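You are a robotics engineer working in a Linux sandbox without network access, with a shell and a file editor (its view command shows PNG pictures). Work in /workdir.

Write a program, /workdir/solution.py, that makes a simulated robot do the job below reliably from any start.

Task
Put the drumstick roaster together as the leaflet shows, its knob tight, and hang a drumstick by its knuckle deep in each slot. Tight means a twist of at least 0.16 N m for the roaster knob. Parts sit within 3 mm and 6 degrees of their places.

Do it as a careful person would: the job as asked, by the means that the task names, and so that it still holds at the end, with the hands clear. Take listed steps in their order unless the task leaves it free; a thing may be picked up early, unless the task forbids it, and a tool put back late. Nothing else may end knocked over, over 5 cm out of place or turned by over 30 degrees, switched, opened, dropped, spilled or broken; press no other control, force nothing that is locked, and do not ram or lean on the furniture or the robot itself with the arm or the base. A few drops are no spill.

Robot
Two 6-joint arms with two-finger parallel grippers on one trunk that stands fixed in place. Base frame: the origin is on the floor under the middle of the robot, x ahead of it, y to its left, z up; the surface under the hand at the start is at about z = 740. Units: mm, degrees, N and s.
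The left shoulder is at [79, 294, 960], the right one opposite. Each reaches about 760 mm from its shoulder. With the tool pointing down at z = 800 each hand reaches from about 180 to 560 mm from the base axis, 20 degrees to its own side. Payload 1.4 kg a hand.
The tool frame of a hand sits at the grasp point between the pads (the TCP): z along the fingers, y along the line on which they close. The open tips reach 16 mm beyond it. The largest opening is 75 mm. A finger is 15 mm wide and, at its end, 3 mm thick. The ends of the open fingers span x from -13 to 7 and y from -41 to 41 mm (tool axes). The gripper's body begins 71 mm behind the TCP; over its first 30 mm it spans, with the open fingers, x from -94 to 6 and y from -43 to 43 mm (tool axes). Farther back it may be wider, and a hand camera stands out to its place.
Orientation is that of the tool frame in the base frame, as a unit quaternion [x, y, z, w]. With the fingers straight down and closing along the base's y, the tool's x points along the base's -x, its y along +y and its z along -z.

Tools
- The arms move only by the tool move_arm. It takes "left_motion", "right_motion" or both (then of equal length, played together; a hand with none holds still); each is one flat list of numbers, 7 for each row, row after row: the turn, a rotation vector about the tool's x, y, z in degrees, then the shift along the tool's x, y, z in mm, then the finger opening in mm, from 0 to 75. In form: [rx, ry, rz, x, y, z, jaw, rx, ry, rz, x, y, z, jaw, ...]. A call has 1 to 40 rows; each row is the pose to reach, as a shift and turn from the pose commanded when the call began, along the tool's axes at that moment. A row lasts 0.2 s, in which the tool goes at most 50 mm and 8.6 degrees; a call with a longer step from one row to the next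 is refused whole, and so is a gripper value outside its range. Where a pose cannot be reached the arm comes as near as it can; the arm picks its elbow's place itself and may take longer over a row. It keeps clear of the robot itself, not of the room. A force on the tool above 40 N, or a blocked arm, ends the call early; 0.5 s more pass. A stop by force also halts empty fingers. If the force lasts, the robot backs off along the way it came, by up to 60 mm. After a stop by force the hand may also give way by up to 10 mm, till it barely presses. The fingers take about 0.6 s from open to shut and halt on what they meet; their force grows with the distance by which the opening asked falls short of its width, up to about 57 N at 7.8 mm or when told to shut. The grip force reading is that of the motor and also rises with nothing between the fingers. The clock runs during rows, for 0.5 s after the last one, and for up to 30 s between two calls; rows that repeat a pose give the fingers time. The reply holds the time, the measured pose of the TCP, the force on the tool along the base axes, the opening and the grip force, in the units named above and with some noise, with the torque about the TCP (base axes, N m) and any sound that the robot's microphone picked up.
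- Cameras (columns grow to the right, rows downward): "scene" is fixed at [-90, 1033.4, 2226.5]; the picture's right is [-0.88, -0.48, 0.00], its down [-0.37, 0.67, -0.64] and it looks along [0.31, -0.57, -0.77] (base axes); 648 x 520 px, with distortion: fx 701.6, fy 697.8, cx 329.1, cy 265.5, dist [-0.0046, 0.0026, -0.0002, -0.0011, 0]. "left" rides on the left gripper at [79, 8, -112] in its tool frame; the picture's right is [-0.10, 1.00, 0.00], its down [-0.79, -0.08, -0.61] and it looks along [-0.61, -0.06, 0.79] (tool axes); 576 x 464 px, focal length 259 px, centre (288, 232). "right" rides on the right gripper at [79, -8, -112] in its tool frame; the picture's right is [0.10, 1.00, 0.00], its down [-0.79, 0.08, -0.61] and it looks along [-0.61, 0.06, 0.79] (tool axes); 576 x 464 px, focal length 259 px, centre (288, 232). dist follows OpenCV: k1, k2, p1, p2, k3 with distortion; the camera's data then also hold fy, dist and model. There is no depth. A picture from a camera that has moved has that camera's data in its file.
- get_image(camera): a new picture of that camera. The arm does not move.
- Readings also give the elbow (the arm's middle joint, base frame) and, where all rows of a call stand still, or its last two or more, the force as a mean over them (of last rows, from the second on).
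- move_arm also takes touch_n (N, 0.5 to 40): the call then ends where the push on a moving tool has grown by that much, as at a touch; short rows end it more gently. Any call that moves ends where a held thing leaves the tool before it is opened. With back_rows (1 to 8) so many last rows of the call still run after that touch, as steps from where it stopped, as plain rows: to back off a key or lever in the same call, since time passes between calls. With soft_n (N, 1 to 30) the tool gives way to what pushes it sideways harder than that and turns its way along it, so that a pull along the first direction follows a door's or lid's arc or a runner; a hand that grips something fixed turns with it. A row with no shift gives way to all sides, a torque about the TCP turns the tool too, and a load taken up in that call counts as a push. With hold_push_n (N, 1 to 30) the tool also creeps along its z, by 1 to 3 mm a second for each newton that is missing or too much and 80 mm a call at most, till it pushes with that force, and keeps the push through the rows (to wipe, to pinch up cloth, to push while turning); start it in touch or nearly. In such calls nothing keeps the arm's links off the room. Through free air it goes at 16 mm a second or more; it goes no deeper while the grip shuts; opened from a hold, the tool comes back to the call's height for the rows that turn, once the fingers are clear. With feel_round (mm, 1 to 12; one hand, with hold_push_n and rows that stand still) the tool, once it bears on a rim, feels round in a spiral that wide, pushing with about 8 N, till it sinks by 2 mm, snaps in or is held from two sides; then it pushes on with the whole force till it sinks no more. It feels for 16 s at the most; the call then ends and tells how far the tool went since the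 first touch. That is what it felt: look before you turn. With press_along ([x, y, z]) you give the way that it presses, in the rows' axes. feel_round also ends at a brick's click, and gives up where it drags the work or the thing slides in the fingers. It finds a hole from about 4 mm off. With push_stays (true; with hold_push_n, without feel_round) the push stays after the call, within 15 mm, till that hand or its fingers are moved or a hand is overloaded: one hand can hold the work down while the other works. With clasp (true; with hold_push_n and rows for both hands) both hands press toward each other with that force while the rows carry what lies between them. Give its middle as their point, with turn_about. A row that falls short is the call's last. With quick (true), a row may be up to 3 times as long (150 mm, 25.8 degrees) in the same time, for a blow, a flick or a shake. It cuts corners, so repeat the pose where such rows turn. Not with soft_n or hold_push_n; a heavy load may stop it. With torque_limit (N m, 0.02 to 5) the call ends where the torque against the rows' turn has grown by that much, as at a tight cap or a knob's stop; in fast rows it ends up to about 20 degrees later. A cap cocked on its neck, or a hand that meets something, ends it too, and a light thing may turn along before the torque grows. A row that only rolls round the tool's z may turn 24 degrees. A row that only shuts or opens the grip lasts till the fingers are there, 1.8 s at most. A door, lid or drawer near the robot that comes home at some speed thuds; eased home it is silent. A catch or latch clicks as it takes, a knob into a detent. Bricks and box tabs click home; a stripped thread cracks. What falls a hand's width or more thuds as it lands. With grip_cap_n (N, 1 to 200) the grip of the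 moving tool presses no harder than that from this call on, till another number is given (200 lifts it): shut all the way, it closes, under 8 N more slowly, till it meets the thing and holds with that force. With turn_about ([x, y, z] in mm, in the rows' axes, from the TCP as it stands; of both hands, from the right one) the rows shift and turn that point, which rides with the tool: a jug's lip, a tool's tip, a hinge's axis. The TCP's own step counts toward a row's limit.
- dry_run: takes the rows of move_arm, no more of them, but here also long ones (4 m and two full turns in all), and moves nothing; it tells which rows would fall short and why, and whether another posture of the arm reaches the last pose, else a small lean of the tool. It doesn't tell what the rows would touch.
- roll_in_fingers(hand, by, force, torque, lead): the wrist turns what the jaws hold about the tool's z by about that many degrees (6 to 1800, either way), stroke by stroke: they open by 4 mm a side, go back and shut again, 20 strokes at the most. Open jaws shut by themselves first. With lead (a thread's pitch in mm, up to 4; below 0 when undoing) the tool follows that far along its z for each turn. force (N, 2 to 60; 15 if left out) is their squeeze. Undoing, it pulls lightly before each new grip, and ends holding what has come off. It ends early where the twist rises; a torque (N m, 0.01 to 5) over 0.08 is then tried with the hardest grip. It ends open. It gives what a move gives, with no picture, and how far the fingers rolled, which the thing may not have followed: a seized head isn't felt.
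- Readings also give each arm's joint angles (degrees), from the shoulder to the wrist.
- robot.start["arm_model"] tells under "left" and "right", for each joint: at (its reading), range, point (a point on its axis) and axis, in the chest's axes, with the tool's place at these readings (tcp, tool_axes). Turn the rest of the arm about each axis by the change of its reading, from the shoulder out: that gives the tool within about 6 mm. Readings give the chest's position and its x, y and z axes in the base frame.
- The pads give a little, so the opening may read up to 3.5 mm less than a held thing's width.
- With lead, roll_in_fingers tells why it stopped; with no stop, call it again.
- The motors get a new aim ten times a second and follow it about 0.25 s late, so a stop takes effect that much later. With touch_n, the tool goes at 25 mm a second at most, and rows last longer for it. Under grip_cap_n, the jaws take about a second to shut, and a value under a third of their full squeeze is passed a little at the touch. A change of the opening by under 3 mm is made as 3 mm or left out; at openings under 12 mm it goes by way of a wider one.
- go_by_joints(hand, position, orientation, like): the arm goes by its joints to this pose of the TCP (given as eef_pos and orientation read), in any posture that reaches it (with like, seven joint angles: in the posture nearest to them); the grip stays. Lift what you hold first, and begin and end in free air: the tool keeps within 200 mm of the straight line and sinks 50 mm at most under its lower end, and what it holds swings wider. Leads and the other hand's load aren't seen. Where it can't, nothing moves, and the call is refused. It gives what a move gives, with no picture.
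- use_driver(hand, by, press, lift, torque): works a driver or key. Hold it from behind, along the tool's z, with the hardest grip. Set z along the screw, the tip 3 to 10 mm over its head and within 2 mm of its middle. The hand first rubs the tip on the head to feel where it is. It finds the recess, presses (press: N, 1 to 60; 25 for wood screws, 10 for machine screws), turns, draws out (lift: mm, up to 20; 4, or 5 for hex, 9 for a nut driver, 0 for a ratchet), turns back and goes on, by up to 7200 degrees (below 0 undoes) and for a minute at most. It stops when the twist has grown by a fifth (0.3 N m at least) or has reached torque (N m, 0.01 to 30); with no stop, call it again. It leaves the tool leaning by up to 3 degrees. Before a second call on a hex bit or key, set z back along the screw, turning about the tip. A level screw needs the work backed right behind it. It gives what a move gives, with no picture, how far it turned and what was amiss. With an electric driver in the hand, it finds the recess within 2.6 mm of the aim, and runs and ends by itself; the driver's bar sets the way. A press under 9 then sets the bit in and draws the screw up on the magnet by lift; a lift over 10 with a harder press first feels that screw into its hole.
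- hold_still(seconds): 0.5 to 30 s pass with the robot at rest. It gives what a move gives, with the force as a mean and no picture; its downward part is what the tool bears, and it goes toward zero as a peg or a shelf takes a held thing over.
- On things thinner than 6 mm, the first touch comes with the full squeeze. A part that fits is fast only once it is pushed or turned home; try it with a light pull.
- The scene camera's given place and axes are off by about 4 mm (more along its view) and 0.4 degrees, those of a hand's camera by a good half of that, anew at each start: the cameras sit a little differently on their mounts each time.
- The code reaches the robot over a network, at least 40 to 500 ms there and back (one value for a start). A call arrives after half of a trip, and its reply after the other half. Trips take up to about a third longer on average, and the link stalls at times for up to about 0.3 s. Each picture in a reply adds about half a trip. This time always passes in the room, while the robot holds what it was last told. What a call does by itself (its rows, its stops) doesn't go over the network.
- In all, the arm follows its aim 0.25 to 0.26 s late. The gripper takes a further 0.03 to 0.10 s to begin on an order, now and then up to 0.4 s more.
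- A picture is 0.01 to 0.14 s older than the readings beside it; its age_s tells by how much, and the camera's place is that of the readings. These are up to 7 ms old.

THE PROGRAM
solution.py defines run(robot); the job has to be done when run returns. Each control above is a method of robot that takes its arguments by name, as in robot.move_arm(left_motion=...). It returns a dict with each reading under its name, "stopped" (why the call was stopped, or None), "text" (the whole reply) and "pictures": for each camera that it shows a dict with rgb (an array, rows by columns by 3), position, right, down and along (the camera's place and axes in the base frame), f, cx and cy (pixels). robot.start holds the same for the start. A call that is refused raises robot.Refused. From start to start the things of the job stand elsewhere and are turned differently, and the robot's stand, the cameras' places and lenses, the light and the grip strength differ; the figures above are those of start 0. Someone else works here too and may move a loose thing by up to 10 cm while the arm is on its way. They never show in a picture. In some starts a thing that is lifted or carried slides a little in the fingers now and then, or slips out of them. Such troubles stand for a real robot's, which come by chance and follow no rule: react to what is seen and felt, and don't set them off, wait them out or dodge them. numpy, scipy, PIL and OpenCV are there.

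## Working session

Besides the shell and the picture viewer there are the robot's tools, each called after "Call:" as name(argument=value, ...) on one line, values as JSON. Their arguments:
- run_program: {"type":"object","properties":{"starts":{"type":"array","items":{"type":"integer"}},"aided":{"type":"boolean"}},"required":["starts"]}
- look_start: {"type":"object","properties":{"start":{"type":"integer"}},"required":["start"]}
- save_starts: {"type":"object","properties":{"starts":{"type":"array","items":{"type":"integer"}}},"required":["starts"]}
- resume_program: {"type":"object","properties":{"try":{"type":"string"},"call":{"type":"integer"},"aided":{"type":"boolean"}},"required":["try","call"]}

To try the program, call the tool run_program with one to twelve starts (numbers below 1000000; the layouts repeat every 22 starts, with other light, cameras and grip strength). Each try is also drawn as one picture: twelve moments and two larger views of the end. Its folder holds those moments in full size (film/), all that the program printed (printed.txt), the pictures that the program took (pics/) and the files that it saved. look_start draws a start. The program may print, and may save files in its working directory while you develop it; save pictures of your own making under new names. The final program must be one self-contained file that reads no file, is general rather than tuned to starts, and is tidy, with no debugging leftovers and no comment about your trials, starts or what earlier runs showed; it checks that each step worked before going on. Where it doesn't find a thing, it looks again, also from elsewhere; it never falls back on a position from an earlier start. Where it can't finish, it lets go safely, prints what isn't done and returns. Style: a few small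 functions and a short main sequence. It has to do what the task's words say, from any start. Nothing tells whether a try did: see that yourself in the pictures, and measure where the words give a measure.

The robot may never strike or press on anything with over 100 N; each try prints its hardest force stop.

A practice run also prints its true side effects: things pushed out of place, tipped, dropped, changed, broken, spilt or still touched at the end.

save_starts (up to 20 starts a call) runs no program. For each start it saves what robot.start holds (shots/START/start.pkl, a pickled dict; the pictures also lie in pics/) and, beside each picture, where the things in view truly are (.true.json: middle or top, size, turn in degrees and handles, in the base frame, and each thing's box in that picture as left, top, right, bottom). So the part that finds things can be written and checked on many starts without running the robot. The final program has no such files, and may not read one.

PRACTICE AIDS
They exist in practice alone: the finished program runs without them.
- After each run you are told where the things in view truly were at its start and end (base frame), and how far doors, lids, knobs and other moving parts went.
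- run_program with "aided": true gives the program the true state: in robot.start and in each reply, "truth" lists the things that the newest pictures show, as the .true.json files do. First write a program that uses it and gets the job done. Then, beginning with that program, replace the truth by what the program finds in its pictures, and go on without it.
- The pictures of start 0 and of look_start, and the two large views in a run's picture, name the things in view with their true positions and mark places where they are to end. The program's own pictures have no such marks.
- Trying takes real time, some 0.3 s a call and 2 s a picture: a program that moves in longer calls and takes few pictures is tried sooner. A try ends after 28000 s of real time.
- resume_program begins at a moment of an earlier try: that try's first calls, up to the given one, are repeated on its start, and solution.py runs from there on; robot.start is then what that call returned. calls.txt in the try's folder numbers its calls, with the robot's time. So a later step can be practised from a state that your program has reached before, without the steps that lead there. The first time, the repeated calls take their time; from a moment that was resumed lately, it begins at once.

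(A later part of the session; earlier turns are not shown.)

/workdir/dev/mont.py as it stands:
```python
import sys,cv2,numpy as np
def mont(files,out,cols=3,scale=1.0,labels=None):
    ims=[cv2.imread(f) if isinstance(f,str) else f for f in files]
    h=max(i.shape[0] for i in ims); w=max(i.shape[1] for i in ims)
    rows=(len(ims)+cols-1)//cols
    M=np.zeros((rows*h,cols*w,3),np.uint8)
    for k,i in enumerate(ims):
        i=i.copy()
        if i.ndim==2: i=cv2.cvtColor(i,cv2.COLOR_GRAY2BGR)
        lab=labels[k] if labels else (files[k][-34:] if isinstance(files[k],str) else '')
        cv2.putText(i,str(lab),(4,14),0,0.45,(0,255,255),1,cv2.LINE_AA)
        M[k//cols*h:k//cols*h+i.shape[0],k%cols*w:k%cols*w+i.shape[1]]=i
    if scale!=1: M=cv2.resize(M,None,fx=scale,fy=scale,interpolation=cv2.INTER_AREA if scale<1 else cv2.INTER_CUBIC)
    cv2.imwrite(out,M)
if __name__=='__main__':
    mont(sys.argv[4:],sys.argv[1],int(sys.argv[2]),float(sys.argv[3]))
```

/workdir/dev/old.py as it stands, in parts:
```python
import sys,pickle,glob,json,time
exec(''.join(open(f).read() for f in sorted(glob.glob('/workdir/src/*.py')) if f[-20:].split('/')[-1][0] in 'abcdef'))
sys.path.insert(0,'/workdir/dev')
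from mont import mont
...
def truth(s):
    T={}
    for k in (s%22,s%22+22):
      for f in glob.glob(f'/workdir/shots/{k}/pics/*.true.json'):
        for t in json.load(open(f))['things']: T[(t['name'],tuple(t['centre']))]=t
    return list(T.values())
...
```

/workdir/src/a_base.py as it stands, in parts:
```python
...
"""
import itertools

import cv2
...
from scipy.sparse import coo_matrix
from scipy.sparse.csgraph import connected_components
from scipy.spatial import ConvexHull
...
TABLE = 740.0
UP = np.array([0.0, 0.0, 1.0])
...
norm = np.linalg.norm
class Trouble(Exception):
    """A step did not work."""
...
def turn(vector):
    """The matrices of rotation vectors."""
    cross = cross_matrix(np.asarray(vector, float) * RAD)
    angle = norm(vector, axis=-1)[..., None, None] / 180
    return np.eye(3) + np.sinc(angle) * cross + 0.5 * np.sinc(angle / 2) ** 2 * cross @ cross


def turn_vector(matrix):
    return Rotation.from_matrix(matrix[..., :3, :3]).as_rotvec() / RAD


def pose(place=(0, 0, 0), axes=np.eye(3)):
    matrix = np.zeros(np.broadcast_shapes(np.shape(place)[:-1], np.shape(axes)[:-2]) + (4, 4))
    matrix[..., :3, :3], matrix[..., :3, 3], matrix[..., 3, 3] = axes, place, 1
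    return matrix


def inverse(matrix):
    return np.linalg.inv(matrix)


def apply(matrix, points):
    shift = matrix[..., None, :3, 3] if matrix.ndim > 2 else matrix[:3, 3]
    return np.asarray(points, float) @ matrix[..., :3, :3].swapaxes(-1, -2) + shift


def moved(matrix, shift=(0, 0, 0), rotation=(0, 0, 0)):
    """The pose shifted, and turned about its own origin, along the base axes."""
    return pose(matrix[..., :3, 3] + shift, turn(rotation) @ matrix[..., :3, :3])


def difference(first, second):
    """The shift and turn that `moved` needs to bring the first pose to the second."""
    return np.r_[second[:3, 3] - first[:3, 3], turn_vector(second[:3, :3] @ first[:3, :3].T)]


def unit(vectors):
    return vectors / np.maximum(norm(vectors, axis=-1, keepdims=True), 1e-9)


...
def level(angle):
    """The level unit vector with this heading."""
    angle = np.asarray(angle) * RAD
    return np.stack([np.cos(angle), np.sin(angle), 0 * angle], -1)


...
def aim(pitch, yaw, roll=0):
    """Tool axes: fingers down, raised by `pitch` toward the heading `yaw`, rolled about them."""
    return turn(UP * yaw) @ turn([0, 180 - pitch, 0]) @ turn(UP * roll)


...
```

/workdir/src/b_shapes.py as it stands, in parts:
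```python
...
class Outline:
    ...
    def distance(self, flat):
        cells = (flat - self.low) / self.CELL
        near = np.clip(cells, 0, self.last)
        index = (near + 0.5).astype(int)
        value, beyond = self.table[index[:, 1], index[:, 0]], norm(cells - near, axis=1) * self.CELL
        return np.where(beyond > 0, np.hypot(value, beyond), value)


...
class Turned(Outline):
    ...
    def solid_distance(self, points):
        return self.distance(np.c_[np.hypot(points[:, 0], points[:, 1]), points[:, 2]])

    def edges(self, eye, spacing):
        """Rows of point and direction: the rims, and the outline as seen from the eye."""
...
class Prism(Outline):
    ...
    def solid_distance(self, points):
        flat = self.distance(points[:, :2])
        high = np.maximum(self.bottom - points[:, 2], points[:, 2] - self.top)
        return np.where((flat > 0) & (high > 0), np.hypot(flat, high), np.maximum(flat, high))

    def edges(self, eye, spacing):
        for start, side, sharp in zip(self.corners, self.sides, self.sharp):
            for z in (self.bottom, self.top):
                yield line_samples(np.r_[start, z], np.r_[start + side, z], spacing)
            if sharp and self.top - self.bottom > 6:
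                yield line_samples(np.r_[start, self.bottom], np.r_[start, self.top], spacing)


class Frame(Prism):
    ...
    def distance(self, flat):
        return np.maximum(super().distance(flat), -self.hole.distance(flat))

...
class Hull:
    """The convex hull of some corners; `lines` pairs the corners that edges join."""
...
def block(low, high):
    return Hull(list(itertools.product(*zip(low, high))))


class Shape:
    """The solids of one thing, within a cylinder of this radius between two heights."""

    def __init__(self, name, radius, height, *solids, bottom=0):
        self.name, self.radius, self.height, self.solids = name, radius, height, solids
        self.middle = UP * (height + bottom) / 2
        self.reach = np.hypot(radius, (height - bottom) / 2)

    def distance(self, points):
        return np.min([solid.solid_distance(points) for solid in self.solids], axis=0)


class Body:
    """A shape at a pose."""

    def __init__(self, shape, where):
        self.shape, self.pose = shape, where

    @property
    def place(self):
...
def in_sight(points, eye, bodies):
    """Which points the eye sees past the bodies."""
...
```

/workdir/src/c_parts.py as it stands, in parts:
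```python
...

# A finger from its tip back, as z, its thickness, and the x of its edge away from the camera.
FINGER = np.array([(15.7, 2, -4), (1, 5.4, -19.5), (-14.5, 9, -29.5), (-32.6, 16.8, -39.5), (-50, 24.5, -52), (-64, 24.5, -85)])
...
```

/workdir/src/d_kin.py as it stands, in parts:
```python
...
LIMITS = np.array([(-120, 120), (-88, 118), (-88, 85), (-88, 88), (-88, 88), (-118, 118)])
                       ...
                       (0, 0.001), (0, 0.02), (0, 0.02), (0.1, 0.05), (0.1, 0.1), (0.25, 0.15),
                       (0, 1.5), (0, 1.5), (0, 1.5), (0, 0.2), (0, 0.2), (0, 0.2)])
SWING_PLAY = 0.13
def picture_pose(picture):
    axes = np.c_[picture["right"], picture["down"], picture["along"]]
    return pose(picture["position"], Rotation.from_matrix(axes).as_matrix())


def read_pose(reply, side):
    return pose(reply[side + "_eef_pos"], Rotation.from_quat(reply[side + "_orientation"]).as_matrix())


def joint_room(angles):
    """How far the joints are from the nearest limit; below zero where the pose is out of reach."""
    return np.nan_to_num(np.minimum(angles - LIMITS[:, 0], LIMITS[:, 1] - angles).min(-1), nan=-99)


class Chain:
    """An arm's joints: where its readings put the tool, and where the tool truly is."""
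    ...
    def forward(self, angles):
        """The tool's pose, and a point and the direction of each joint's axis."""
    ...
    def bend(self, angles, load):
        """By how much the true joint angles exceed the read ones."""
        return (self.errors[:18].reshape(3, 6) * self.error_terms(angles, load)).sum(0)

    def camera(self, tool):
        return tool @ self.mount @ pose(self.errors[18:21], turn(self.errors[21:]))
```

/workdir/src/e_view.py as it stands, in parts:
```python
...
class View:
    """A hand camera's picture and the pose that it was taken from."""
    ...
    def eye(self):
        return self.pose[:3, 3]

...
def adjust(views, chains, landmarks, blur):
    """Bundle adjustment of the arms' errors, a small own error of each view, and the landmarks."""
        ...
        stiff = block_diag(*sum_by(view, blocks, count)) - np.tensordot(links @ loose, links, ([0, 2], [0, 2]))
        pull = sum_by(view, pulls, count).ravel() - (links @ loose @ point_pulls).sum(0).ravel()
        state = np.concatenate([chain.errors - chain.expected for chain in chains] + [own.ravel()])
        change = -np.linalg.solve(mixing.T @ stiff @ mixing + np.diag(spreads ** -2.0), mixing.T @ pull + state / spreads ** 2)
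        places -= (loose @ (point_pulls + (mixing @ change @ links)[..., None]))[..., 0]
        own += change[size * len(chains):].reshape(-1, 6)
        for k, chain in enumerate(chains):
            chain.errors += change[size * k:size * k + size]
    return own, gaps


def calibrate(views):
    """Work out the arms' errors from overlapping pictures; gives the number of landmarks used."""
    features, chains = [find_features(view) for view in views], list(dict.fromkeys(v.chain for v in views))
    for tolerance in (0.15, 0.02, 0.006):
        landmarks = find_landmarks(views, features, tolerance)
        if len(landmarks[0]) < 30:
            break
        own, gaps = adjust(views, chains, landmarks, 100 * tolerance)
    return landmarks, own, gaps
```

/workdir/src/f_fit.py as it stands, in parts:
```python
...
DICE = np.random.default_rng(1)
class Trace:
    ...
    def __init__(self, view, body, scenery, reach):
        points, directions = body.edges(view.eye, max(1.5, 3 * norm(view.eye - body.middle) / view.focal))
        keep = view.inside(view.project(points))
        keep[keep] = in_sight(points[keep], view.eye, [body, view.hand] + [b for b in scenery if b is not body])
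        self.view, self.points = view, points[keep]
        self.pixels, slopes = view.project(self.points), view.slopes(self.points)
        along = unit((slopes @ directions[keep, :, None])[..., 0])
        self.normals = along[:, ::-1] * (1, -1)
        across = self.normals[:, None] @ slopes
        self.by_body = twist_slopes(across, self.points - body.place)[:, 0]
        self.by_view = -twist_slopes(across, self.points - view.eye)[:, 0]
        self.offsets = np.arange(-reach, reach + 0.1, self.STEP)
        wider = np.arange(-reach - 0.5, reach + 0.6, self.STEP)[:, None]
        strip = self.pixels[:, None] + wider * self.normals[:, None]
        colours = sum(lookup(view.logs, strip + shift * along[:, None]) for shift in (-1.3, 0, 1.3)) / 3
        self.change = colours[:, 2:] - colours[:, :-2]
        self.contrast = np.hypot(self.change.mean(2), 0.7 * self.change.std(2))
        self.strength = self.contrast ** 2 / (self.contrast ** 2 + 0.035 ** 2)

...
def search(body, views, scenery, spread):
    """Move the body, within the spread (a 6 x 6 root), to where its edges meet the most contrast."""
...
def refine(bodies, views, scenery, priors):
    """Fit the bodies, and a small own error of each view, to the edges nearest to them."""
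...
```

View /workdir/viz/m1.png

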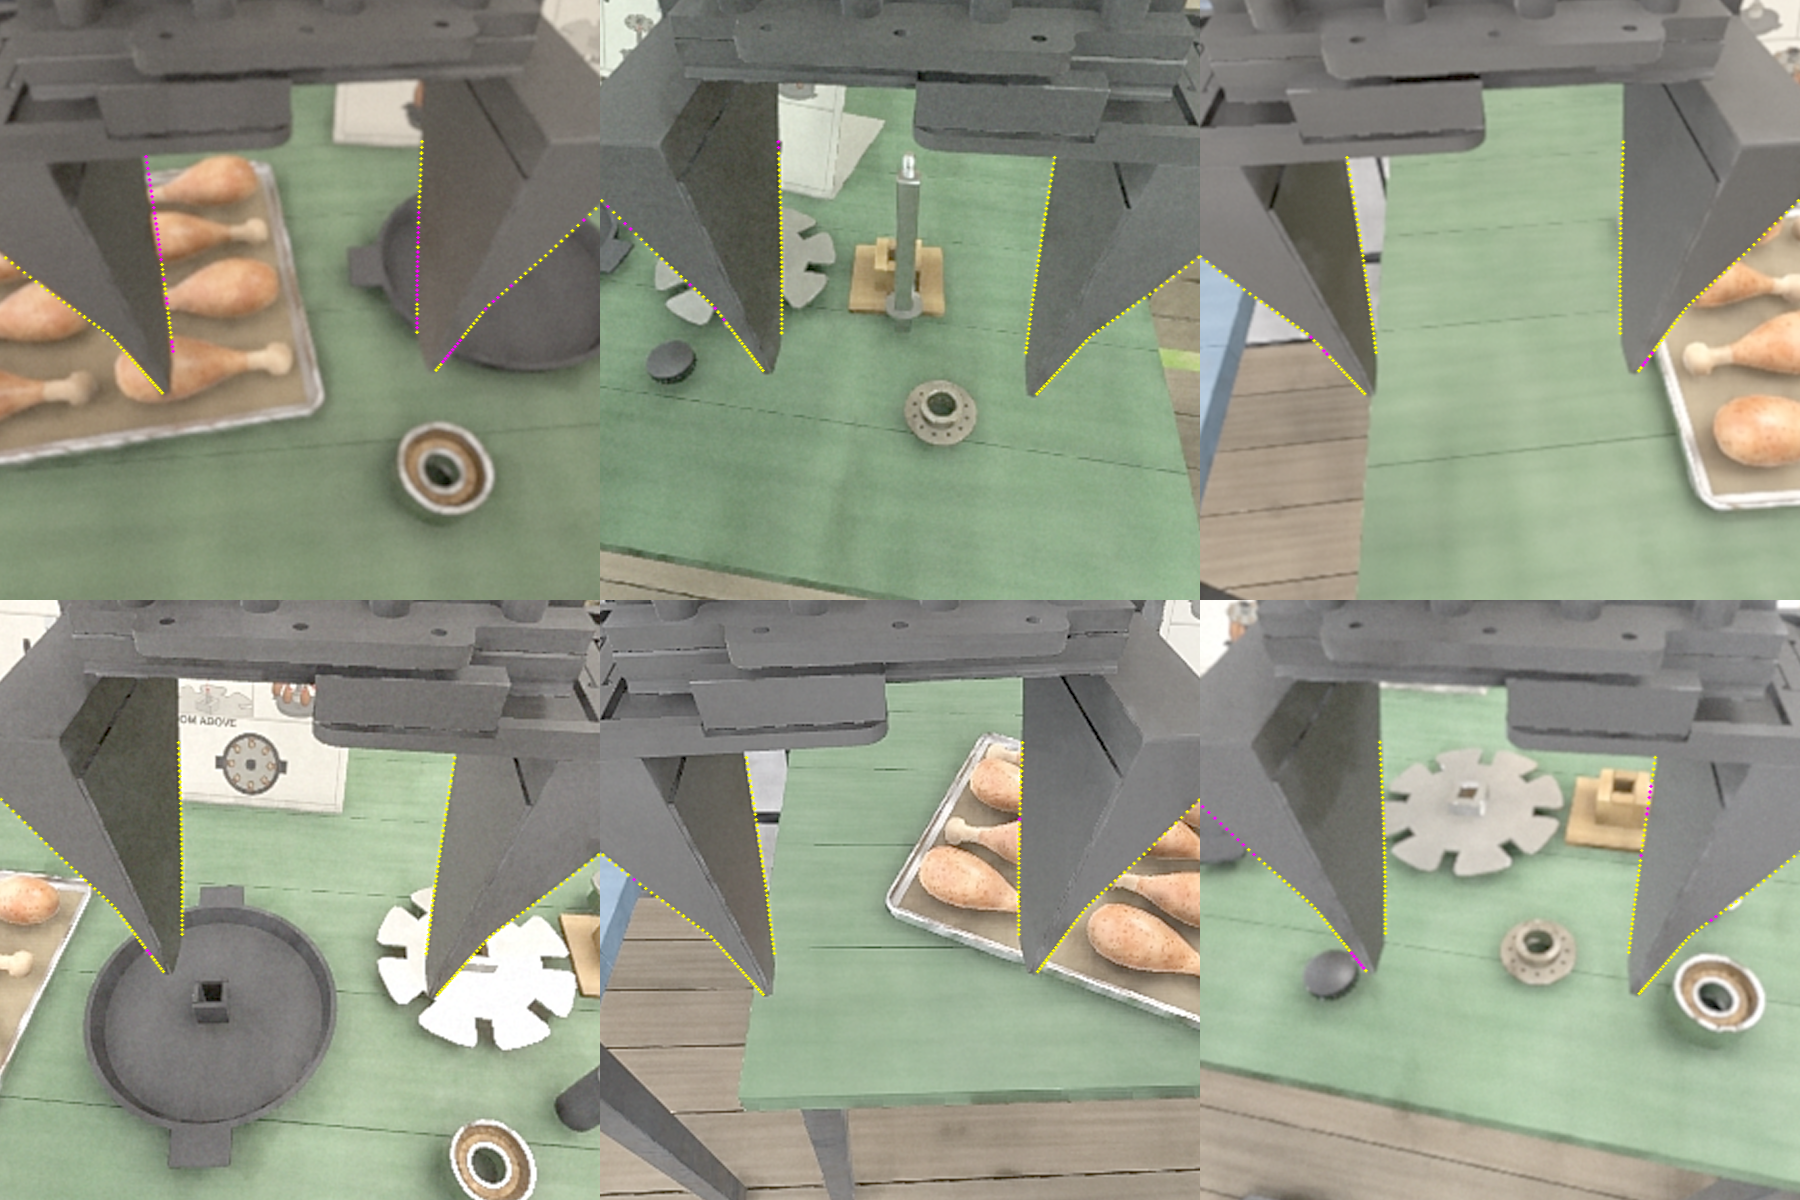

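```bash
cd /workdir; python - <<'E'
p='/workdir/src/c_parts.py'; s=open(p).read()
i=s.index('# A finger from its tip back')
s=s[:i]+'''# Cuts through a finger from its tip back: z, its thickness, and the x of its edge away from the camera.
FINGER = np.array([(14.1, 2.2, -6.8), (-0.4, 5.3, -17.9), (-15.9, 8.6, -28.5), (-34, 16.9, -39.2), (-51.4, 23.7, -52), (-66, 24, -85)])


def finger_corners(side, opening, cuts=FINGER):
    """For each cut: the finger's corners on its pad, then those on its back."""
    return np.array([[(x, side * (opening / 2 + y), z) for y in (0, thick) for x in (6.45, far)] for z, thick, far in cuts])


def gripper(opening):
    fingers = [finger_corners(side, opening) for side in (1, -1)]
    return Shape("gripper", 130, 16, *[Hull(f[:3].reshape(-1, 3), [(2, 10), (1, 5), (5, 9)]) for f in fingers],
                 *[Hull(f[2:5].reshape(-1, 3), [(2, 6), (6, 10), (1, 5)]) for f in fingers],
                 *[Hull(f[4:].reshape(-1, 3)) for f in fingers],
                 block((-94, -50, -101), (9, 50, -60)), block((-80, -45, -200), (0, 45, -101)), bottom=-200)


def hand_balls(opening):
    """Rows of centre and radius that outline the hand with its camera, in the tool's frame."""
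    heights = np.r_[15.5, 10:-70:-9]
    cuts = np.c_[heights, *[np.interp(-heights, -FINGER[:, 0], FINGER[:, k]) for k in (1, 2)]]
    corners = np.array([finger_corners(side, opening, cuts) for side in (1, -1)]).reshape(-1, 2, 3)
    fingers = np.linspace(corners[:, 0], corners[:, 1], 4).reshape(-1, 3)
    rail = np.array(list(itertools.product(np.linspace(-86, -2, 6), np.linspace(-40, 40, 5), (-75, -93), [8])))
    rest = [(-44, 0, -125, 36), (-44, 0, -165, 36), (85, 0, -120, 21), (15, 0, -135, 10), (35, 0, -130, 10), (55, 0, -125, 10)]
    return np.vstack([np.c_[fingers, np.zeros(len(fingers))], rail, rest])


'''
open(p,'w').write(s)
p='/workdir/src/d_kin.py'; s=open(p).read()
s=s.replace("(0, 1.5), (0, 1.5), (0, 1.5), (0, 0.2), (0, 0.2), (0, 0.2)","(0, 1.9), (0, 1.9), (0, 1.9), (0, 0.2), (0, 0.2), (0, 0.2)")
open(p,'w').write(s)
p='/workdir/src/b_shapes.py'; s=open(p).read()
s=s.replace('''        return np.min([solid.solid_distance(points) for solid in self.solids], axis=0)
''','''        return np.min([solid.solid_distance(points) for solid in self.solids], axis=0)

    @functools.cached_property
    def skin(self):
        """Points all over the surface."""
        eyes = 1e4 * level(np.arange(0, 360, 45))
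        points = np.vstack([e[:, :3] for eye in eyes for solid in self.solids for e in solid.edges(eye, 6)])
        return points[np.unique(np.floor(points / 7), axis=0, return_index=True)[1]]
''')
s=s.replace('''        self.shape, self.pose = shape, where
''','''        self.shape, self.pose = shape, where
        self.support, self.shown, self.doubt = 0, 0, np.eye(6)
''')
open(p,'w').write(s)
p='/workdir/src/a_base.py'; s=open(p).read()
s=s.replace("import itertools\n","import functools\nimport itertools\n").replace("import connected_components","import connected_components, dijkstra")
s=s.replace('''def unit(vectors):''','''def between(first, second, shares):
    """The poses at these shares of the straight way from one pose to another."""
    steps = np.multiply.outer(shares, difference(first, second))
    return moved(first, steps[..., :3], steps[..., 3:])


def unit(vectors):''')
s=s.replace('''    return turn(UP * yaw) @ turn([0, 180 - pitch, 0]) @ turn(UP * roll)''','''    return spin(yaw) @ turn(np.multiply.outer(180 - pitch, (0, 1, 0))) @ spin(roll)''')
s=s.replace('''def turn_vector(''','''def spin(angle):
    return turn(np.multiply.outer(angle, UP))


def turn_vector(''')
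open(p,'w').write(s)
p='/workdir/src/e_view.py'; s=open(p).read()
s=s.replace("    return landmarks, own, gaps\n","    return landmarks[0]\n\n\n").replace("        own, gaps = adjust(","        adjust(").replace("    return own, gaps\n","")
s=s.replace("gives the number of landmarks used","gives the landmarks")
open(p,'w').write(s)
E
cat >> src/f_fit.py <<'E'


def calibrate_mount(views):
    """Work out where a camera sits on its hand, from the fingers in its pictures."""
    chain, shifts = views[0].chain, []
    for view in views:
        hand, root = view.hand, np.diag([1.9, 1.9, 1.9, 0.1, 0.1, 0.1])
        fingers = Body(Shape("fingers", 60, 16, *hand.shape.solids[:4], bottom=-50), hand.pose)
        fingers.in_the_open = True
        search(fingers, [view], [], root)
        refine([fingers], [view], [], [(hand.pose, root)])
        seen = inverse(fingers.pose) @ view.fitted
        shifts.append((inverse(chain.mount) @ seen)[:3, 3])
    chain.errors[18:21] = chain.expected[18:21] = np.median(shifts, axis=0)
    chain.spreads[18:21] = 0.4


E
python - <<'E'
p='/workdir/src/f_fit.py'; s=open(p).read()
s=s.replace('''        keep[keep] = in_sight(points[keep], view.eye, [body, view.hand] + [b for b in scenery if b is not body])
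''','''        if body.shape.name != "fingers":
            keep[keep] = in_sight(points[keep], view.eye, [body, view.hand] + [b for b in scenery if b is not body])
''').replace("        fingers.in_the_open = True\n","")
open(p,'w').write(s)
E
cat > src/g_arm.py <<'E'
# ---------------------------------------------------------------- an arm

OPEN = 75
FRICTION = np.array([0.22, 0.5, 0.5, 0.4, 0.3, 0.3])   # by how much each joint trails its command


class Arm:
    """Moves an arm to true poses, making up for its errors and for the friction in its joints."""

    def __init__(self, robot, side):
        self.robot, self.side, self.chain = robot, side, Chain(robot.start, side)
        self.outward = np.sign(self.chain.base[1])
        self.command, self.opening = read_pose(robot.start, side), OPEN
        self.droop, self.drag = np.zeros(6), np.zeros(6)
        self.held = self.hold = None
        self.note(robot.start)

    @property
    def load(self):
        return self.held.shape.mass if self.held else 0

    @property
    def angles(self):
        return self.read + self.chain.bend(self.read, self.load) - np.eye(6)[0] * SWING_PLAY * self.drag

    @property
    def tool(self):
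        return self.chain.forward(self.angles)[0]

    def note(self, reply):
        self.read = self.chain.solve(read_pose(reply, self.side))
        self.width, self.force = reply[self.side + "_grip_width"], np.array(reply[self.side + "_wrist_force"])
        self.torque = np.array(reply[self.side + "_torque"])
        if self.held:
            self.held.pose = self.tool @ self.hold

    def send(self, commands, **options):
        """Play commanded poses, one to a row."""
        for first in range(0, len(commands), 40):
            steps = inverse(self.command) @ commands[first:first + 40]
            rows = np.c_[turn_vector(steps), steps[:, :3, 3], np.full(len(steps), self.opening)]
            reply = self.robot.move_arm(**{self.side + "_motion": rows.round(4).ravel().tolist()}, **options)
            self.note(reply)
            if reply["stopped"]:
                self.command = self.chain.forward(self.read + self.droop)[0]
                raise Trouble(f"the {self.side} arm was stopped: {reply['stopped']}")
            self.command = commands[first:first + 40][-1]

    def play(self, path, free=True, rest=1):
        """Go through true joint angles, one set to a row. In free air, learn how far the joints droop."""
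        commands, last = [], self.angles
        for angles in path:
            self.drag = np.where(abs(angles - last) > 0.015, np.sign(angles - last), self.drag)
            last = np.where(abs(angles - last) > 0.015, angles, last)
            read = angles - self.chain.bend(angles - self.chain.errors[:6], self.load) + np.eye(6)[0] * SWING_PLAY * self.drag
            commands.append(np.clip(read + self.droop + FRICTION * self.drag, *LIMITS.T))
        self.send(self.chain.forward(np.array(commands + commands[-1:] * rest))[0])
        if free:
            self.droop = commands[-1] - self.read - FRICTION * self.drag

    def follow(self, corners, pace=30, **options):
        """Go by way of these joint angles, at `pace` mm a row, easing in and out."""
        corners = np.vstack([self.angles, corners])
        fine = np.vstack([np.linspace(a, b, 12, endpoint=False) for a, b in zip(corners, corners[1:])] + [corners[-1]])
        tools = self.chain.forward(fine)[0]
        turns = norm(turn_vector(inverse(tools[:-1]) @ tools[1:]), axis=1)
        way = np.r_[0, np.cumsum(np.maximum(norm(np.diff(tools[:, :3, 3], axis=0), axis=1) / pace, turns / min(6, pace / 2)) + 1e-6)]
        count = int(way[-1] + min(way[-1], 2)) + 1
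        steps = np.minimum(np.minimum(np.arange(count, 0, -1), np.arange(1, count + 1)), 3)
        marks = np.cumsum(steps) / steps.sum() * way[-1]
        self.play(np.array([np.interp(marks, way, column) for column in fine.T]).T, **options)

    def solve(self, tools):
        angles = self.chain.solve(tools)
        if np.min(joint_room(angles - self.chain.errors[:6])) < 0.5:
            raise Trouble(f"a pose is beyond the {self.side} arm's reach")
        return angles

    def slide(self, *tools, pace=12, **options):
        """Go through these poses of the tool in straight lines."""
        stops = [self.tool, *tools]
        self.follow(self.solve(np.vstack([between(a, b, np.arange(1, 7) / 6) for a, b in zip(stops, stops[1:])])), pace, **options)

    def settle(self, tool, within=0.5):
        """Go to a pose nearby, again and again till the tool is there."""
        for _ in range(4):
            gap = difference(self.tool, tool)
            if norm(gap[:3]) < within and norm(gap[3:]) < within:
                break
            self.slide(tool)

    def grip(self, opening, force=200):
        self.opening = opening
        self.send(self.command[None], grip_cap_n=force)

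    def look(self):
        picture = self.robot.get_image(camera=self.side)["pictures"][self.side]
        self.read = self.chain.solve(picture_pose(picture) @ inverse(self.chain.mount))
        if self.held:
            self.held.pose = self.tool @ self.hold
        return View(picture, self.chain, self.read, self.drag[0], self.width, self.load)

    def balls(self, angles, opening=None):
        """Centres and radii of balls that outline the arm, for each set of joint angles."""
        tools, joints, axes = self.chain.forward(angles)
        hand = hand_balls(self.width if opening is None else opening)
        links = np.concatenate([np.linspace(joints[:, k], joints[:, k + 1], 6, axis=1) for k in (1, 2, 3)]
                               + [joints[:, 4:5] + 45 * axes[:, 4:5]], 1)
        return np.concatenate([apply(tools, hand[:, :3]), links], 1), np.r_[hand[:, 3], np.full(links.shape[1], 42)]


E
cat > src/h_cell.py <<'E'
# ---------------------------------------------------------------- the work place

def gaps_to(bodies, centres, radii, most=40):
    """The least gap between the balls and the bodies or the table, for each set of centres."""
    gaps = np.minimum(centres[..., 2] - TABLE - radii, most)
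    radii = np.broadcast_to(radii, gaps.shape)
    for body in bodies:
        near = ((centres - body.middle) ** 2).sum(-1) < (body.shape.reach + most + radii) ** 2
        if near.any():
            gaps[near] = np.minimum(gaps[near], body.distance(centres[near]) - radii[near])
    return gaps.min(-1)


class Cell:
    """The two arms and what is known of the things around them."""

    def __init__(self, robot):
        self.arms = self.left, self.right = Arm(robot, "left"), Arm(robot, "right")
        self.things = []

    def other(self, arm):
        return self.left if arm is self.right else self.right

    def scenery(self, *but):
        return [thing for thing in self.things if thing not in but]

    def clearance(self, arm, angles, opening=None, but=(), carrying=None):
        """How far the arm, with what it carries as (body, hold), stays from everything else."""
        body, hold = carrying or (arm.held, arm.hold)
        bodies, (centres, radii) = self.scenery(body, *but) + [TRUNK], arm.balls(angles, opening)
        gaps = gaps_to(bodies, centres, radii)
        if body:
            gaps = np.minimum(gaps, gaps_to(bodies, apply(arm.chain.forward(angles)[0] @ hold, body.shape.skin), 0))
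        others, widths = self.other(arm).balls(self.other(arm).angles[None])
        big = radii > 9
        apart = norm(centres[:, big, None] - others[0, widths > 9], axis=-1) - radii[big, None] - widths[widths > 9]
        tips = [norm(c[:, 0, None] - o[0, w > 9], axis=-1).min(1) - 90 for c, o, w in ((centres, others, widths),)]
        return np.min([gaps, apart.min((1, 2)) - 40, *tips], axis=0)

    def route(self, arm, goal, margin=18):
        """Joint angles to go by, so as to reach the goal clear of everything."""
        ends = np.array([arm.angles, goal])
        end_tools, end_gaps = arm.chain.forward(ends)[0], self.clearance(arm, ends)

        def clear(first, second):
            angles = np.linspace(first, second, int(abs(second - first).max() / 1.5) + 2)
            gone = norm(arm.chain.forward(angles)[0][:, None, :3, 3] - end_tools[:, :3, 3], axis=-1)
            return np.all(self.clearance(arm, angles) >= np.minimum(margin, (end_gaps - 1 + 0.15 * gone).min(1)))

        if clear(*ends):
            return ends[1:]
        for count in (150, 600):
            shares = DICE.choice([0, 1, 0.25, 0.5, 0.75], count, p=[0.3, 0.3, 0.1, 0.2, 0.1])[:, None]
            tools = arm.chain.forward(ends[0] + shares * (ends[1] - ends[0]))[0]
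            shifts = (DICE.normal(size=(count, 3)) * (60, 60, 50) + (-25, 0, 70)) * DICE.uniform(0.3, 1.8, (count, 1))
            nodes = arm.chain.solve(moved(tools, shifts))
            nodes = nodes[joint_room(nodes - arm.chain.errors[:6]) > 3]
            nodes = np.vstack([ends, nodes[self.clearance(arm, nodes) > margin + 3]])
            costs, checked = norm((nodes[:, None] - nodes) * (1.5, 1.5, 1.5, 0.7, 0.5, 0.4), axis=-1) + 5, set()
            for _ in range(count):
                before, order = dijkstra(costs, indices=0, return_predecessors=True)[1], [1]
                while before[order[0]] >= 0:
                    order.insert(0, before[order[0]])
                if order[0] != 0:
                    break
                for a, b in zip(order, order[1:]):
                    if (a, b) not in checked and not clear(nodes[a], nodes[b]):
                        costs[a, b] = costs[b, a] = 0
                        break
                    checked.add((a, b))
                else:
                    return nodes[order[1:]]
        raise Trouble(f"there is no clear way for the {arm.side} arm")

    def go(self, arm, tool, pace=30):
        arm.follow(self.route(arm, arm.solve(tool)), pace)


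def station(arm, swing, radius, height, pitch, yaw=0, roll=0):
    """A pose of the tool about the arm's shoulder; angles count outward."""
    swing, yaw, roll = arm.outward * np.array([swing, yaw, roll])
    return pose(arm.chain.base * (1, 1, 0) + radius * level(swing) + (TABLE + height) * UP, aim(pitch, swing + yaw, roll))


def park(cell, arm):
    cell.go(arm, station(arm, 40, 300, 260, 20))


E
python - <<'E'
p='/workdir/src/b_shapes.py'; s=open(p).read()
s=s.replace("*solids, bottom=0):\n        self.name, self.radius, self.height, self.solids = name, radius, height, solids","*solids, bottom=0, mass=0):\n        self.name, self.radius, self.height, self.solids, self.mass = name, radius, height, solids, mass")
open(p,'w').write(s)
p='/workdir/src/c_parts.py'; s=open(p).read()
s=s.replace("\n# Cuts through a finger",'''TRUNK = Body(Shape("trunk", 600, 900, block((-200, -500, 0), (150, 500, 170)), block((-200, -130, 0), (120, 130, 900))),
             pose(TABLE * UP))

# Cuts through a finger''')
open(p,'w').write(s)
E
cat > dev/tail.py <<'E'

# ======== dev tail
import pickle as _pk, sys as _sys, time as _time, os as _os, io as _io, traceback as _tb
np.set_printoptions(precision=2,suppress=True,linewidth=190)
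_G=globals()
class _P(_pk.Pickler):
    def persistent_id(s,o):
        if isinstance(o,_Rec): return ('robot',)
        if isinstance(o,Shape):
            for k,v in _G.items():
                if v is o and k.isupper(): return ('g',k)
        if isinstance(o,type) and _G.get(o.__name__) is o and o.__module__==Arm.__module__: return ('g',o.__name__)
    def reducer_override(s,o):
        t=type(o)
        if t.__module__==Arm.__module__ and _G.get(t.__name__) is t:
            d=dict(o.__dict__)
            if t is View: d.pop('logs',0); d.pop('_cache',0)
            return (object.__new__,(t,),d)
        return NotImplemented
def _dump(o,f):
    with open(f,'wb') as h: _P(h).dump(o)
def _load(f,robot=None):
    class U(_pk.Unpickler):
        def persistent_load(s,i): return robot if i[0]=='robot' else _G[i[1]]
    return U(open(f,'rb')).load()
class _Rec:
    def __init__(s,robot):
        s.r=robot; s.start=robot.start; s.Refused=robot.Refused; s.n=0; s.last=robot.start; s.t=robot.start.get('time',0); s.truth=robot.start.get('truth'); s.f=open('rec.pkl','wb'); _pk.dump(('start',{},dict(robot.start)),s.f)
    def __getattr__(s,name):
        def call(**k):
            r=getattr(s.r,name)(**k); s.n+=1; s.last=r; s.t=r.get('time',s.t); s.truth=r.get('truth') or s.truth
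            _pk.dump((name,k,dict(r)),s.f); s.f.flush()
            if 'sound' in r['text'] or 'heard' in r['text']: log('SOUND',[l for l in r['text'].split('\n') if 'sound' in l or 'heard' in l])
            return r
        return call
_LOG=None; _R=None
def log(*a):
    global _LOG
    if _LOG is None: _LOG=open('log.txt','w')
    print(f'[{_R.n} {_R.t:.0f}s {_time.process_time():.0f}c]' if _R else '',*[round(float(x),2) if isinstance(x,(float,np.floating)) else x for x in a],file=_LOG,flush=True)
def checkpoint(cell,tag):
    _dump((cell,tag,_R.n),f'cp_{_R.n}.pkl'); log('CHECKPOINT',tag,'call',_R.n)
def _begin(robot,cp=None):
    global _R
    _R=_Rec(robot)
    if cp:
        cell,tag,_R.n=_load(cp,_R); return cell
    return Cell(_R)
E
cat > dev/build.sh <<'E'
#!/bin/bash
# build.sh experiment.py : source parts + dev tail + experiment
cd /workdir; cat src/*.py dev/tail.py $1 > solution.py; python -m py_compile solution.py && wc -l solution.py
E
chmod +x dev/build.sh
cat > src/i_find.py <<'E'
# ---------------------------------------------------------------- finding things

STATIONS = [(48, 300, 250, 8, 0, 0), (42, 380, 260, 32, -35, 0), (22, 250, 270, 0, 0, -30), (12, 370, 250, 30, 30, 10),
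            (-8, 270, 250, 4, 0, 30), (-12, 380, 270, 36, -25, -15), (-38, 300, 250, 6, 0, -15), (-42, 400, 250, 30, 30, 10),
            (-48, 420, 280, 40, -10, 25)]


def survey(cell):
    """Look over the table from well above it, and calibrate the arms on these pictures."""
    cell.things = [Body(Shape("unknown", 1000, 190, block((0, -900, 0), (900, 900, 190))), pose(TABLE * UP))]
    views = []
    for arm in cell.arms:
        park(cell, arm)
    for arm in cell.arms:
        own = []
        for where in STATIONS[2 if arm is cell.left else 0:]:
            cell.go(arm, station(arm, *where))
            own.append(arm.look())
        park(cell, arm)
        calibrate_mount(own)
        views += own
    cell.things = []
    return views, calibrate(views)


E
cat > dev/x1.py <<'E'
def run(robot):
    cell=_begin(robot)
    views,marks=survey(cell); log(len(marks))
    for a in cell.arms: log(a.chain.errors)
    _dump((cell,views,marks),'survey.pkl'); checkpoint(cell,'survey')
    a=cell.right; rng=np.random.default_rng(0); D=[]
    T=pose((470,-120,1000),aim(40,20)); cell.go(a,T)
    for k in range(12):
        G=moved(T,rng.normal(size=3)*(20 if k%2 else 2),rng.normal(size=3)*(3 if k%2 else .5)); E=[]
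        for i in range(4):
            q0=a.read; a.slide(G); E.append(norm(difference(a.tool,G)[:3])); D.append((a.chain.solve(a.command),a.read,q0,a.drag,a.force,a.torque))
        log(np.array(E),difference(a.tool,G),a.droop)
    _pk.dump(D,open('fr.pkl','wb'))
E
dev/build.sh dev/x1.py
```

```text
995 solution.py
```

Call:
run_program(starts=[0], aided=true)

```text
start 0: the program crashed; ended at 0 s after 0 calls; force stops 0; side effects: none; picture: runs/009_start0/film.png
truly, at the start (base frame, mm): roaster pan middle [536.0, 16.0, 758.0], turned -94.0 degrees; roaster post middle [503.0, -395.0, 830.0], turned 95.0 degrees; smoke cup middle [365.0, 111.0, 756.0], turned 54.0 degrees; smoke cup lid middle [415.0, -439.0, 750.0], turned 142.0 degrees; spacer tube middle [362.0, -116.0, 775.0], turned -149.0 degrees; slotted wheel middle [550.0, -230.0, 761.0], turned -90.0 degrees; chicken drumstick middle [443.0, 401.0, 762.0], turned 163.0 degrees; chicken drumstick middle [509.0, 407.0, 762.0], turned -14.0 degrees; chicken drumstick middle [576.0, 413.0, 762.0], turned 159.0 degrees; chicken drumstick middle [643.0, 418.0, 762.0], turned -14.0 degrees; chicken drumstick middle [455.0, 259.0, 762.0], turned 164.0 degrees; chicken drumstick middle [522.0, 265.0, 762.0], turned -20.0 degrees; chicken drumstick middle [589.0, 271.0, 762.0], turned 167.0 degrees; chicken drumstick middle [655.0, 277.0, 762.0], turned -18.0 degrees; roaster knob middle [421.0, -210.0, 753.0], turned -64.0 degrees; sheet pan middle [549.0, 339.0, 746.0], turned -85.0 degrees
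truly, at the end (base frame, mm): roaster pan middle [536.0, 16.0, 758.0], turned -94.0 degrees; roaster post middle [503.0, -395.0, 830.0], turned 95.0 degrees; smoke cup middle [365.0, 111.0, 756.0], turned 54.0 degrees; smoke cup lid middle [415.0, -439.0, 750.0], turned 142.0 degrees; spacer tube middle [362.0, -116.0, 775.0], turned -149.0 degrees; slotted wheel middle [550.0, -230.0, 761.0], turned -90.0 degrees; chicken drumstick middle [443.0, 401.0, 762.0], turned 163.0 degrees; chicken drumstick middle [509.0, 407.0, 762.0], turned -14.0 degrees; chicken drumstick middle [576.0, 413.0, 762.0], turned 159.0 degrees; chicken drumstick middle [643.0, 418.0, 762.0], turned -14.0 degrees; chicken drumstick middle [455.0, 259.0, 762.0], turned 164.0 degrees; chicken drumstick middle [522.0, 265.0, 762.0], turned -20.0 degrees; chicken drumstick middle [589.0, 271.0, 762.0], turned 167.0 degrees; chicken drumstick middle [655.0, 277.0, 762.0], turned -18.0 degrees; roaster knob middle [421.0, -210.0, 753.0], turned -64.0 degrees; sheet pan middle [549.0, 339.0, 746.0], turned -85.0 degrees
Traceback (most recent call last):
  File "solution.py", line 985, in run
    views,marks=survey(cell); log(len(marks))
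                ~~~~~~^^^^^^
  File "solution.py", line 922, in survey
    park(cell, arm)
    ~~~~^^^^^^^^^^^
  File "solution.py", line 907, in park
    cell.go(arm, station(arm, 40, 300, 260, 20))
    ~~~~~~~^^^^^^^^^^^^^^^^^^^^^^^^^^^^^^^^^^^^^
  File "solution.py", line 897, in go
    arm.follow(self.route(arm, arm.solve(tool)), pace)
               ~~~~~~~~~~^^^^^^^^^^^^^^^^^^^^^^
  File "solution.py", line 894, in route
    raise Trouble(f"there is no clear way for the {arm.side} arm")
<run_path>.Trouble: there is no clear way for the left arm
```

```bash
cd /workdir; python - <<'E'
p='/workdir/src/g_arm.py'; s=open(p).read()
s=s.replace("+ [joints[:, 4:5] + 45 * axes[:, 4:5]], 1)","+ [joints[:, 4:5] + 45 * axes[:, 4:5]], 1)[:, 3:]")
open(p,'w').write(s)
p='/workdir/src/i_find.py'; s=open(p).read()
s=s.replace("block((0, -900, 0), (900, 900, 190))","block((230, -900, 0), (900, 900, 185))")
open(p,'w').write(s)
E
cat > dev/env.py <<'E'
import sys,pickle,glob,json,time,os
exec(compile(''.join(open(f).read() for f in sorted(glob.glob('/workdir/src/*.py'))+['/workdir/dev/tail.py']),'/tmp/all.py','exec'))
open('/tmp/all.py','w').write(''.join(open(f).read() for f in sorted(glob.glob('/workdir/src/*.py'))+['/workdir/dev/tail.py']))
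sys.path.insert(0,'/workdir/dev')
from mont import mont
_LOG=sys.stdout
def View_logs(s,n):
    if n=='logs':
        s.logs=cv2.GaussianBlur(np.log(s.rgb.astype(np.float32)+14),(0,0),0.6); return s.logs
    raise AttributeError(n)
View.__getattr__=View_logs
load=_load
def truth(s):
    T={}
    for k in (s%22,s%22+22):
      for f in glob.glob(f'/workdir/shots/{k}/pics/*.true.json'):
        for t in json.load(open(f))['things']: T[(t['name'],tuple(t['centre']))]=t
    return list(T.values())
def root(*a): return np.diag(np.array(a,float))
class Mock:
    class Refused(Exception): pass
    def __init__(s,n):
        s.start=pickle.load(open(f'/workdir/shots/{n}/start.pkl','rb')); s.T={k:read_pose(s.start,k) for k in('left','right')}; s.w={'left':75,'right':75}; s.t=0; s.n=0; s.pics=0
        s.ch={k:Chain(s.start,k) for k in s.T}
    def reply(s):
        r={'stopped':None,'text':'','time':s.t}
        for k,T in s.T.items(): r.update({k+'_eef_pos':T[:3,3],k+'_orientation':Rotation.from_matrix(T[:3,:3]).as_quat(),k+'_grip_width':s.w[k],k+'_wrist_force':[0,0,0],k+'_torque':[0,0,0],k+'_gripper_force':0})
        return r
    def move_arm(s,**k):
        s.n+=1
        for side in s.T:
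            if side+'_motion' in k:
                R=np.array(k[side+'_motion']).reshape(-1,7); P=pose(R[:,3:6],turn(R[:,:3])); Q=np.concatenate([np.eye(4)[None],P]); D=inverse(Q[:-1])@Q[1:]
                assert len(R)<=40 and norm(D[:,:3,3],axis=1).max()<=50 and norm(turn_vector(D),axis=1).max()<=8.6,(norm(D[:,:3,3],axis=1).max(),norm(turn_vector(D),axis=1).max())
                s.T[side]=s.T[side]@P[-1]; s.w[side]=R[-1,6]; s.t+=len(R)*.2+.8
        return s.reply()
    def get_image(s,camera):
        s.pics+=1; C=s.T[camera]@s.ch[camera].mount
        return {'text':'','pictures':{camera:{**s.start['pictures'][camera],'position':C[:3,3],'right':C[:3,0],'down':C[:3,1],'along':C[:3,2]}}}
E
sed -n '/^def draw/,/return im/p' dev/old.py >> dev/env.py
cat > dev/t9.py <<'E'
from env import *
import env
env.calibrate=lambda v:[]; env.calibrate_mount=lambda v:0; env.FRICTION=FRICTION*0
for n in range(0,40,3):
    r=Mock(n); c=Cell(r); t=time.time(); survey(c); print(n,r.n,round(r.t),r.pics,round(time.time()-t,1),end='; ')
E
python dev/t9.py && dev/build.sh dev/x1.py
```

```text
0 20 65 16 0.5; 3 20 64 16 0.5; 6 20 64 16 0.4; 9 20 64 16 0.6; 12 20 66 16 0.6; 15 20 65 16 0.6; 18 20 66 16 0.6; 21 20 64 16 0.5; 24 20 65 16 0.6; 27 20 66 16 0.6; 30 20 64 16 0.5; 33 20 65 16 0.5; 36 20 65 16 0.5; 39 20 65 16 0.6; 995 solution.py
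```

Call:
run_program(starts=[0])

```text
start 0: the program ran to its end; ended at 148 s after 85 calls; force stops 0; side effects: none; picture: runs/010_start0/film.png
truly, at the start (base frame, mm): roaster pan middle [536.0, 16.0, 758.0], turned -94.0 degrees; roaster post middle [503.0, -395.0, 830.0], turned 95.0 degrees; smoke cup middle [365.0, 111.0, 756.0], turned 54.0 degrees; smoke cup lid middle [415.0, -439.0, 750.0], turned 142.0 degrees; spacer tube middle [362.0, -116.0, 775.0], turned -149.0 degrees; slotted wheel middle [550.0, -230.0, 761.0], turned -90.0 degrees; chicken drumstick middle [443.0, 401.0, 762.0], turned 163.0 degrees; chicken drumstick middle [509.0, 407.0, 762.0], turned -14.0 degrees; chicken drumstick middle [576.0, 413.0, 762.0], turned 159.0 degrees; chicken drumstick middle [643.0, 418.0, 762.0], turned -14.0 degrees; chicken drumstick middle [455.0, 259.0, 762.0], turned 164.0 degrees; chicken drumstick middle [522.0, 265.0, 762.0], turned -20.0 degrees; chicken drumstick middle [589.0, 271.0, 762.0], turned 167.0 degrees; chicken drumstick middle [655.0, 277.0, 762.0], turned -18.0 degrees; roaster knob middle [421.0, -210.0, 753.0], turned -64.0 degrees; sheet pan middle [549.0, 339.0, 746.0], turned -85.0 degrees
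truly, at the end (base frame, mm): roaster pan middle [536.0, 16.0, 758.0], turned -94.0 degrees; roaster post middle [503.0, -395.0, 830.0], turned 95.0 degrees; smoke cup lid middle [415.0, -439.0, 750.0], turned 142.0 degrees; spacer tube middle [362.0, -116.0, 775.0], turned -149.0 degrees; slotted wheel middle [550.0, -230.0, 761.0], turned -90.0 degrees; chicken drumstick middle [443.0, 401.0, 762.0], turned 163.0 degrees; chicken drumstick middle [509.0, 407.0, 762.0], turned -14.0 degrees; chicken drumstick middle [576.0, 413.0, 762.0], turned 159.0 degrees; chicken drumstick middle [643.0, 418.0, 762.0], turned -14.0 degrees; chicken drumstick middle [455.0, 259.0, 762.0], turned 164.0 degrees; chicken drumstick middle [522.0, 265.0, 762.0], turned -20.0 degrees; chicken drumstick middle [589.0, 271.0, 762.0], turned 167.0 degrees; chicken drumstick middle [655.0, 277.0, 762.0], turned -18.0 degrees; roaster knob middle [421.0, -210.0, 753.0], turned -64.0 degrees; leaflet middle [805.0, -94.0, 873.0], turned -100.0 degrees; post holder middle [560.0, -382.0, 759.0], turned -83.0 degrees
```

```bash
cd /workdir; cat $(ls -d runs/*_start0 | tail -1)/log.txt
```

```text
[36 64s 24c] 365
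[36 64s 24c] [ 0.82  0.09 -0.22  1.    0.41 -0.8   0.    0.06  0.05  0.37  0.73  0.5   0.    0.   -0.    0.1   0.09  0.26  0.53  0.43  1.69  0.09 -0.11 -0.12]
[36 64s 24c] [ 0.91  0.08 -0.   -1.7   0.64 -3.43  0.    0.05  0.05  0.24  0.66  0.5   0.    0.   -0.    0.07  0.07  0.25  1.03  0.51 -1.24  0.02  0.13  0.04]
[36 64s 25c] CHECKPOINT survey call 36
[41 95s 25c] [3.9  0.23 2.34 1.27] [ 0.38 -0.96 -0.74 -0.11  0.12 -0.42] [-0.09  0.03  0.06  0.09 -0.18  0.04]
[45 100s 25c] [1.81 3.75 2.64 2.65] [ 2.02  0.56  1.62 -0.34 -0.26  0.05] [ 0.    0.   -0.4   0.25 -0.08 -0.14]
[49 105s 25c] [1.72 2.27 2.   3.27] [-2.88 -0.08 -1.55 -0.26  0.25 -0.19] [ 0.15 -0.22  0.31 -0.01 -0.28  0.08]
[53 110s 25c] [1.63 0.98 1.97 1.13] [-0.12 -1.1  -0.24 -0.11  0.13  0.08] [-0.21 -0.01 -0.01 -0.18  0.34 -0.22]
[57 115s 25c] [2.73 4.59 2.82 2.03] [-1.55  1.26 -0.35 -0.14  0.27  0.53] [ 0.1  -0.12  0.15 -0.19  0.17 -0.16]
[61 119s 25c] [1.03 0.59 0.75 1.96] [ 1.11  0.35  1.57  0.06 -0.37  0.22] [ 0.1  -0.17 -0.11 -0.24 -0.09 -0.02]
[65 124s 25c] [2.22 1.44 1.39 2.19] [ 0.14 -2.19 -0.1  -0.54 -0.12 -0.4 ] [ 0.04 -0.42  0.24 -0.1  -0.23 -0.14]
[69 129s 25c] [2.53 0.33 2.68 1.93] [ 1.54 -1.13  0.27 -0.1  -0.38 -0.18] [ 0.02 -0.13 -0.16 -0.09 -0.15  0.  ]
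[73 134s 25c] [0.72 0.84 1.18 0.53] [-0.37  0.34 -0.18  0.09  0.14 -0.13] [ 0.06  0.06 -0.14 -0.07  0.2   0.09]
[77 138s 25c] [1.37 1.83 3.98 2.99] [-0.36  0.95  2.81  0.34  0.32  0.16] [-0.17 -0.05 -0.27  0.2   0.34  0.03]
[81 143s 25c] [1.69 1.03 0.86 1.59] [ 0.55  0.74  1.29  0.27 -0.28  0.08] [-0.06 -0.29 -0.15  0.15  0.17  0.11]
[85 148s 25c] [4.11 3.4  4.98 2.63] [ 1.93  1.14 -1.38 -0.38 -0.24 -0.  ] [-0.09  0.02 -0.23 -0.15  0.03 -0.19]
```

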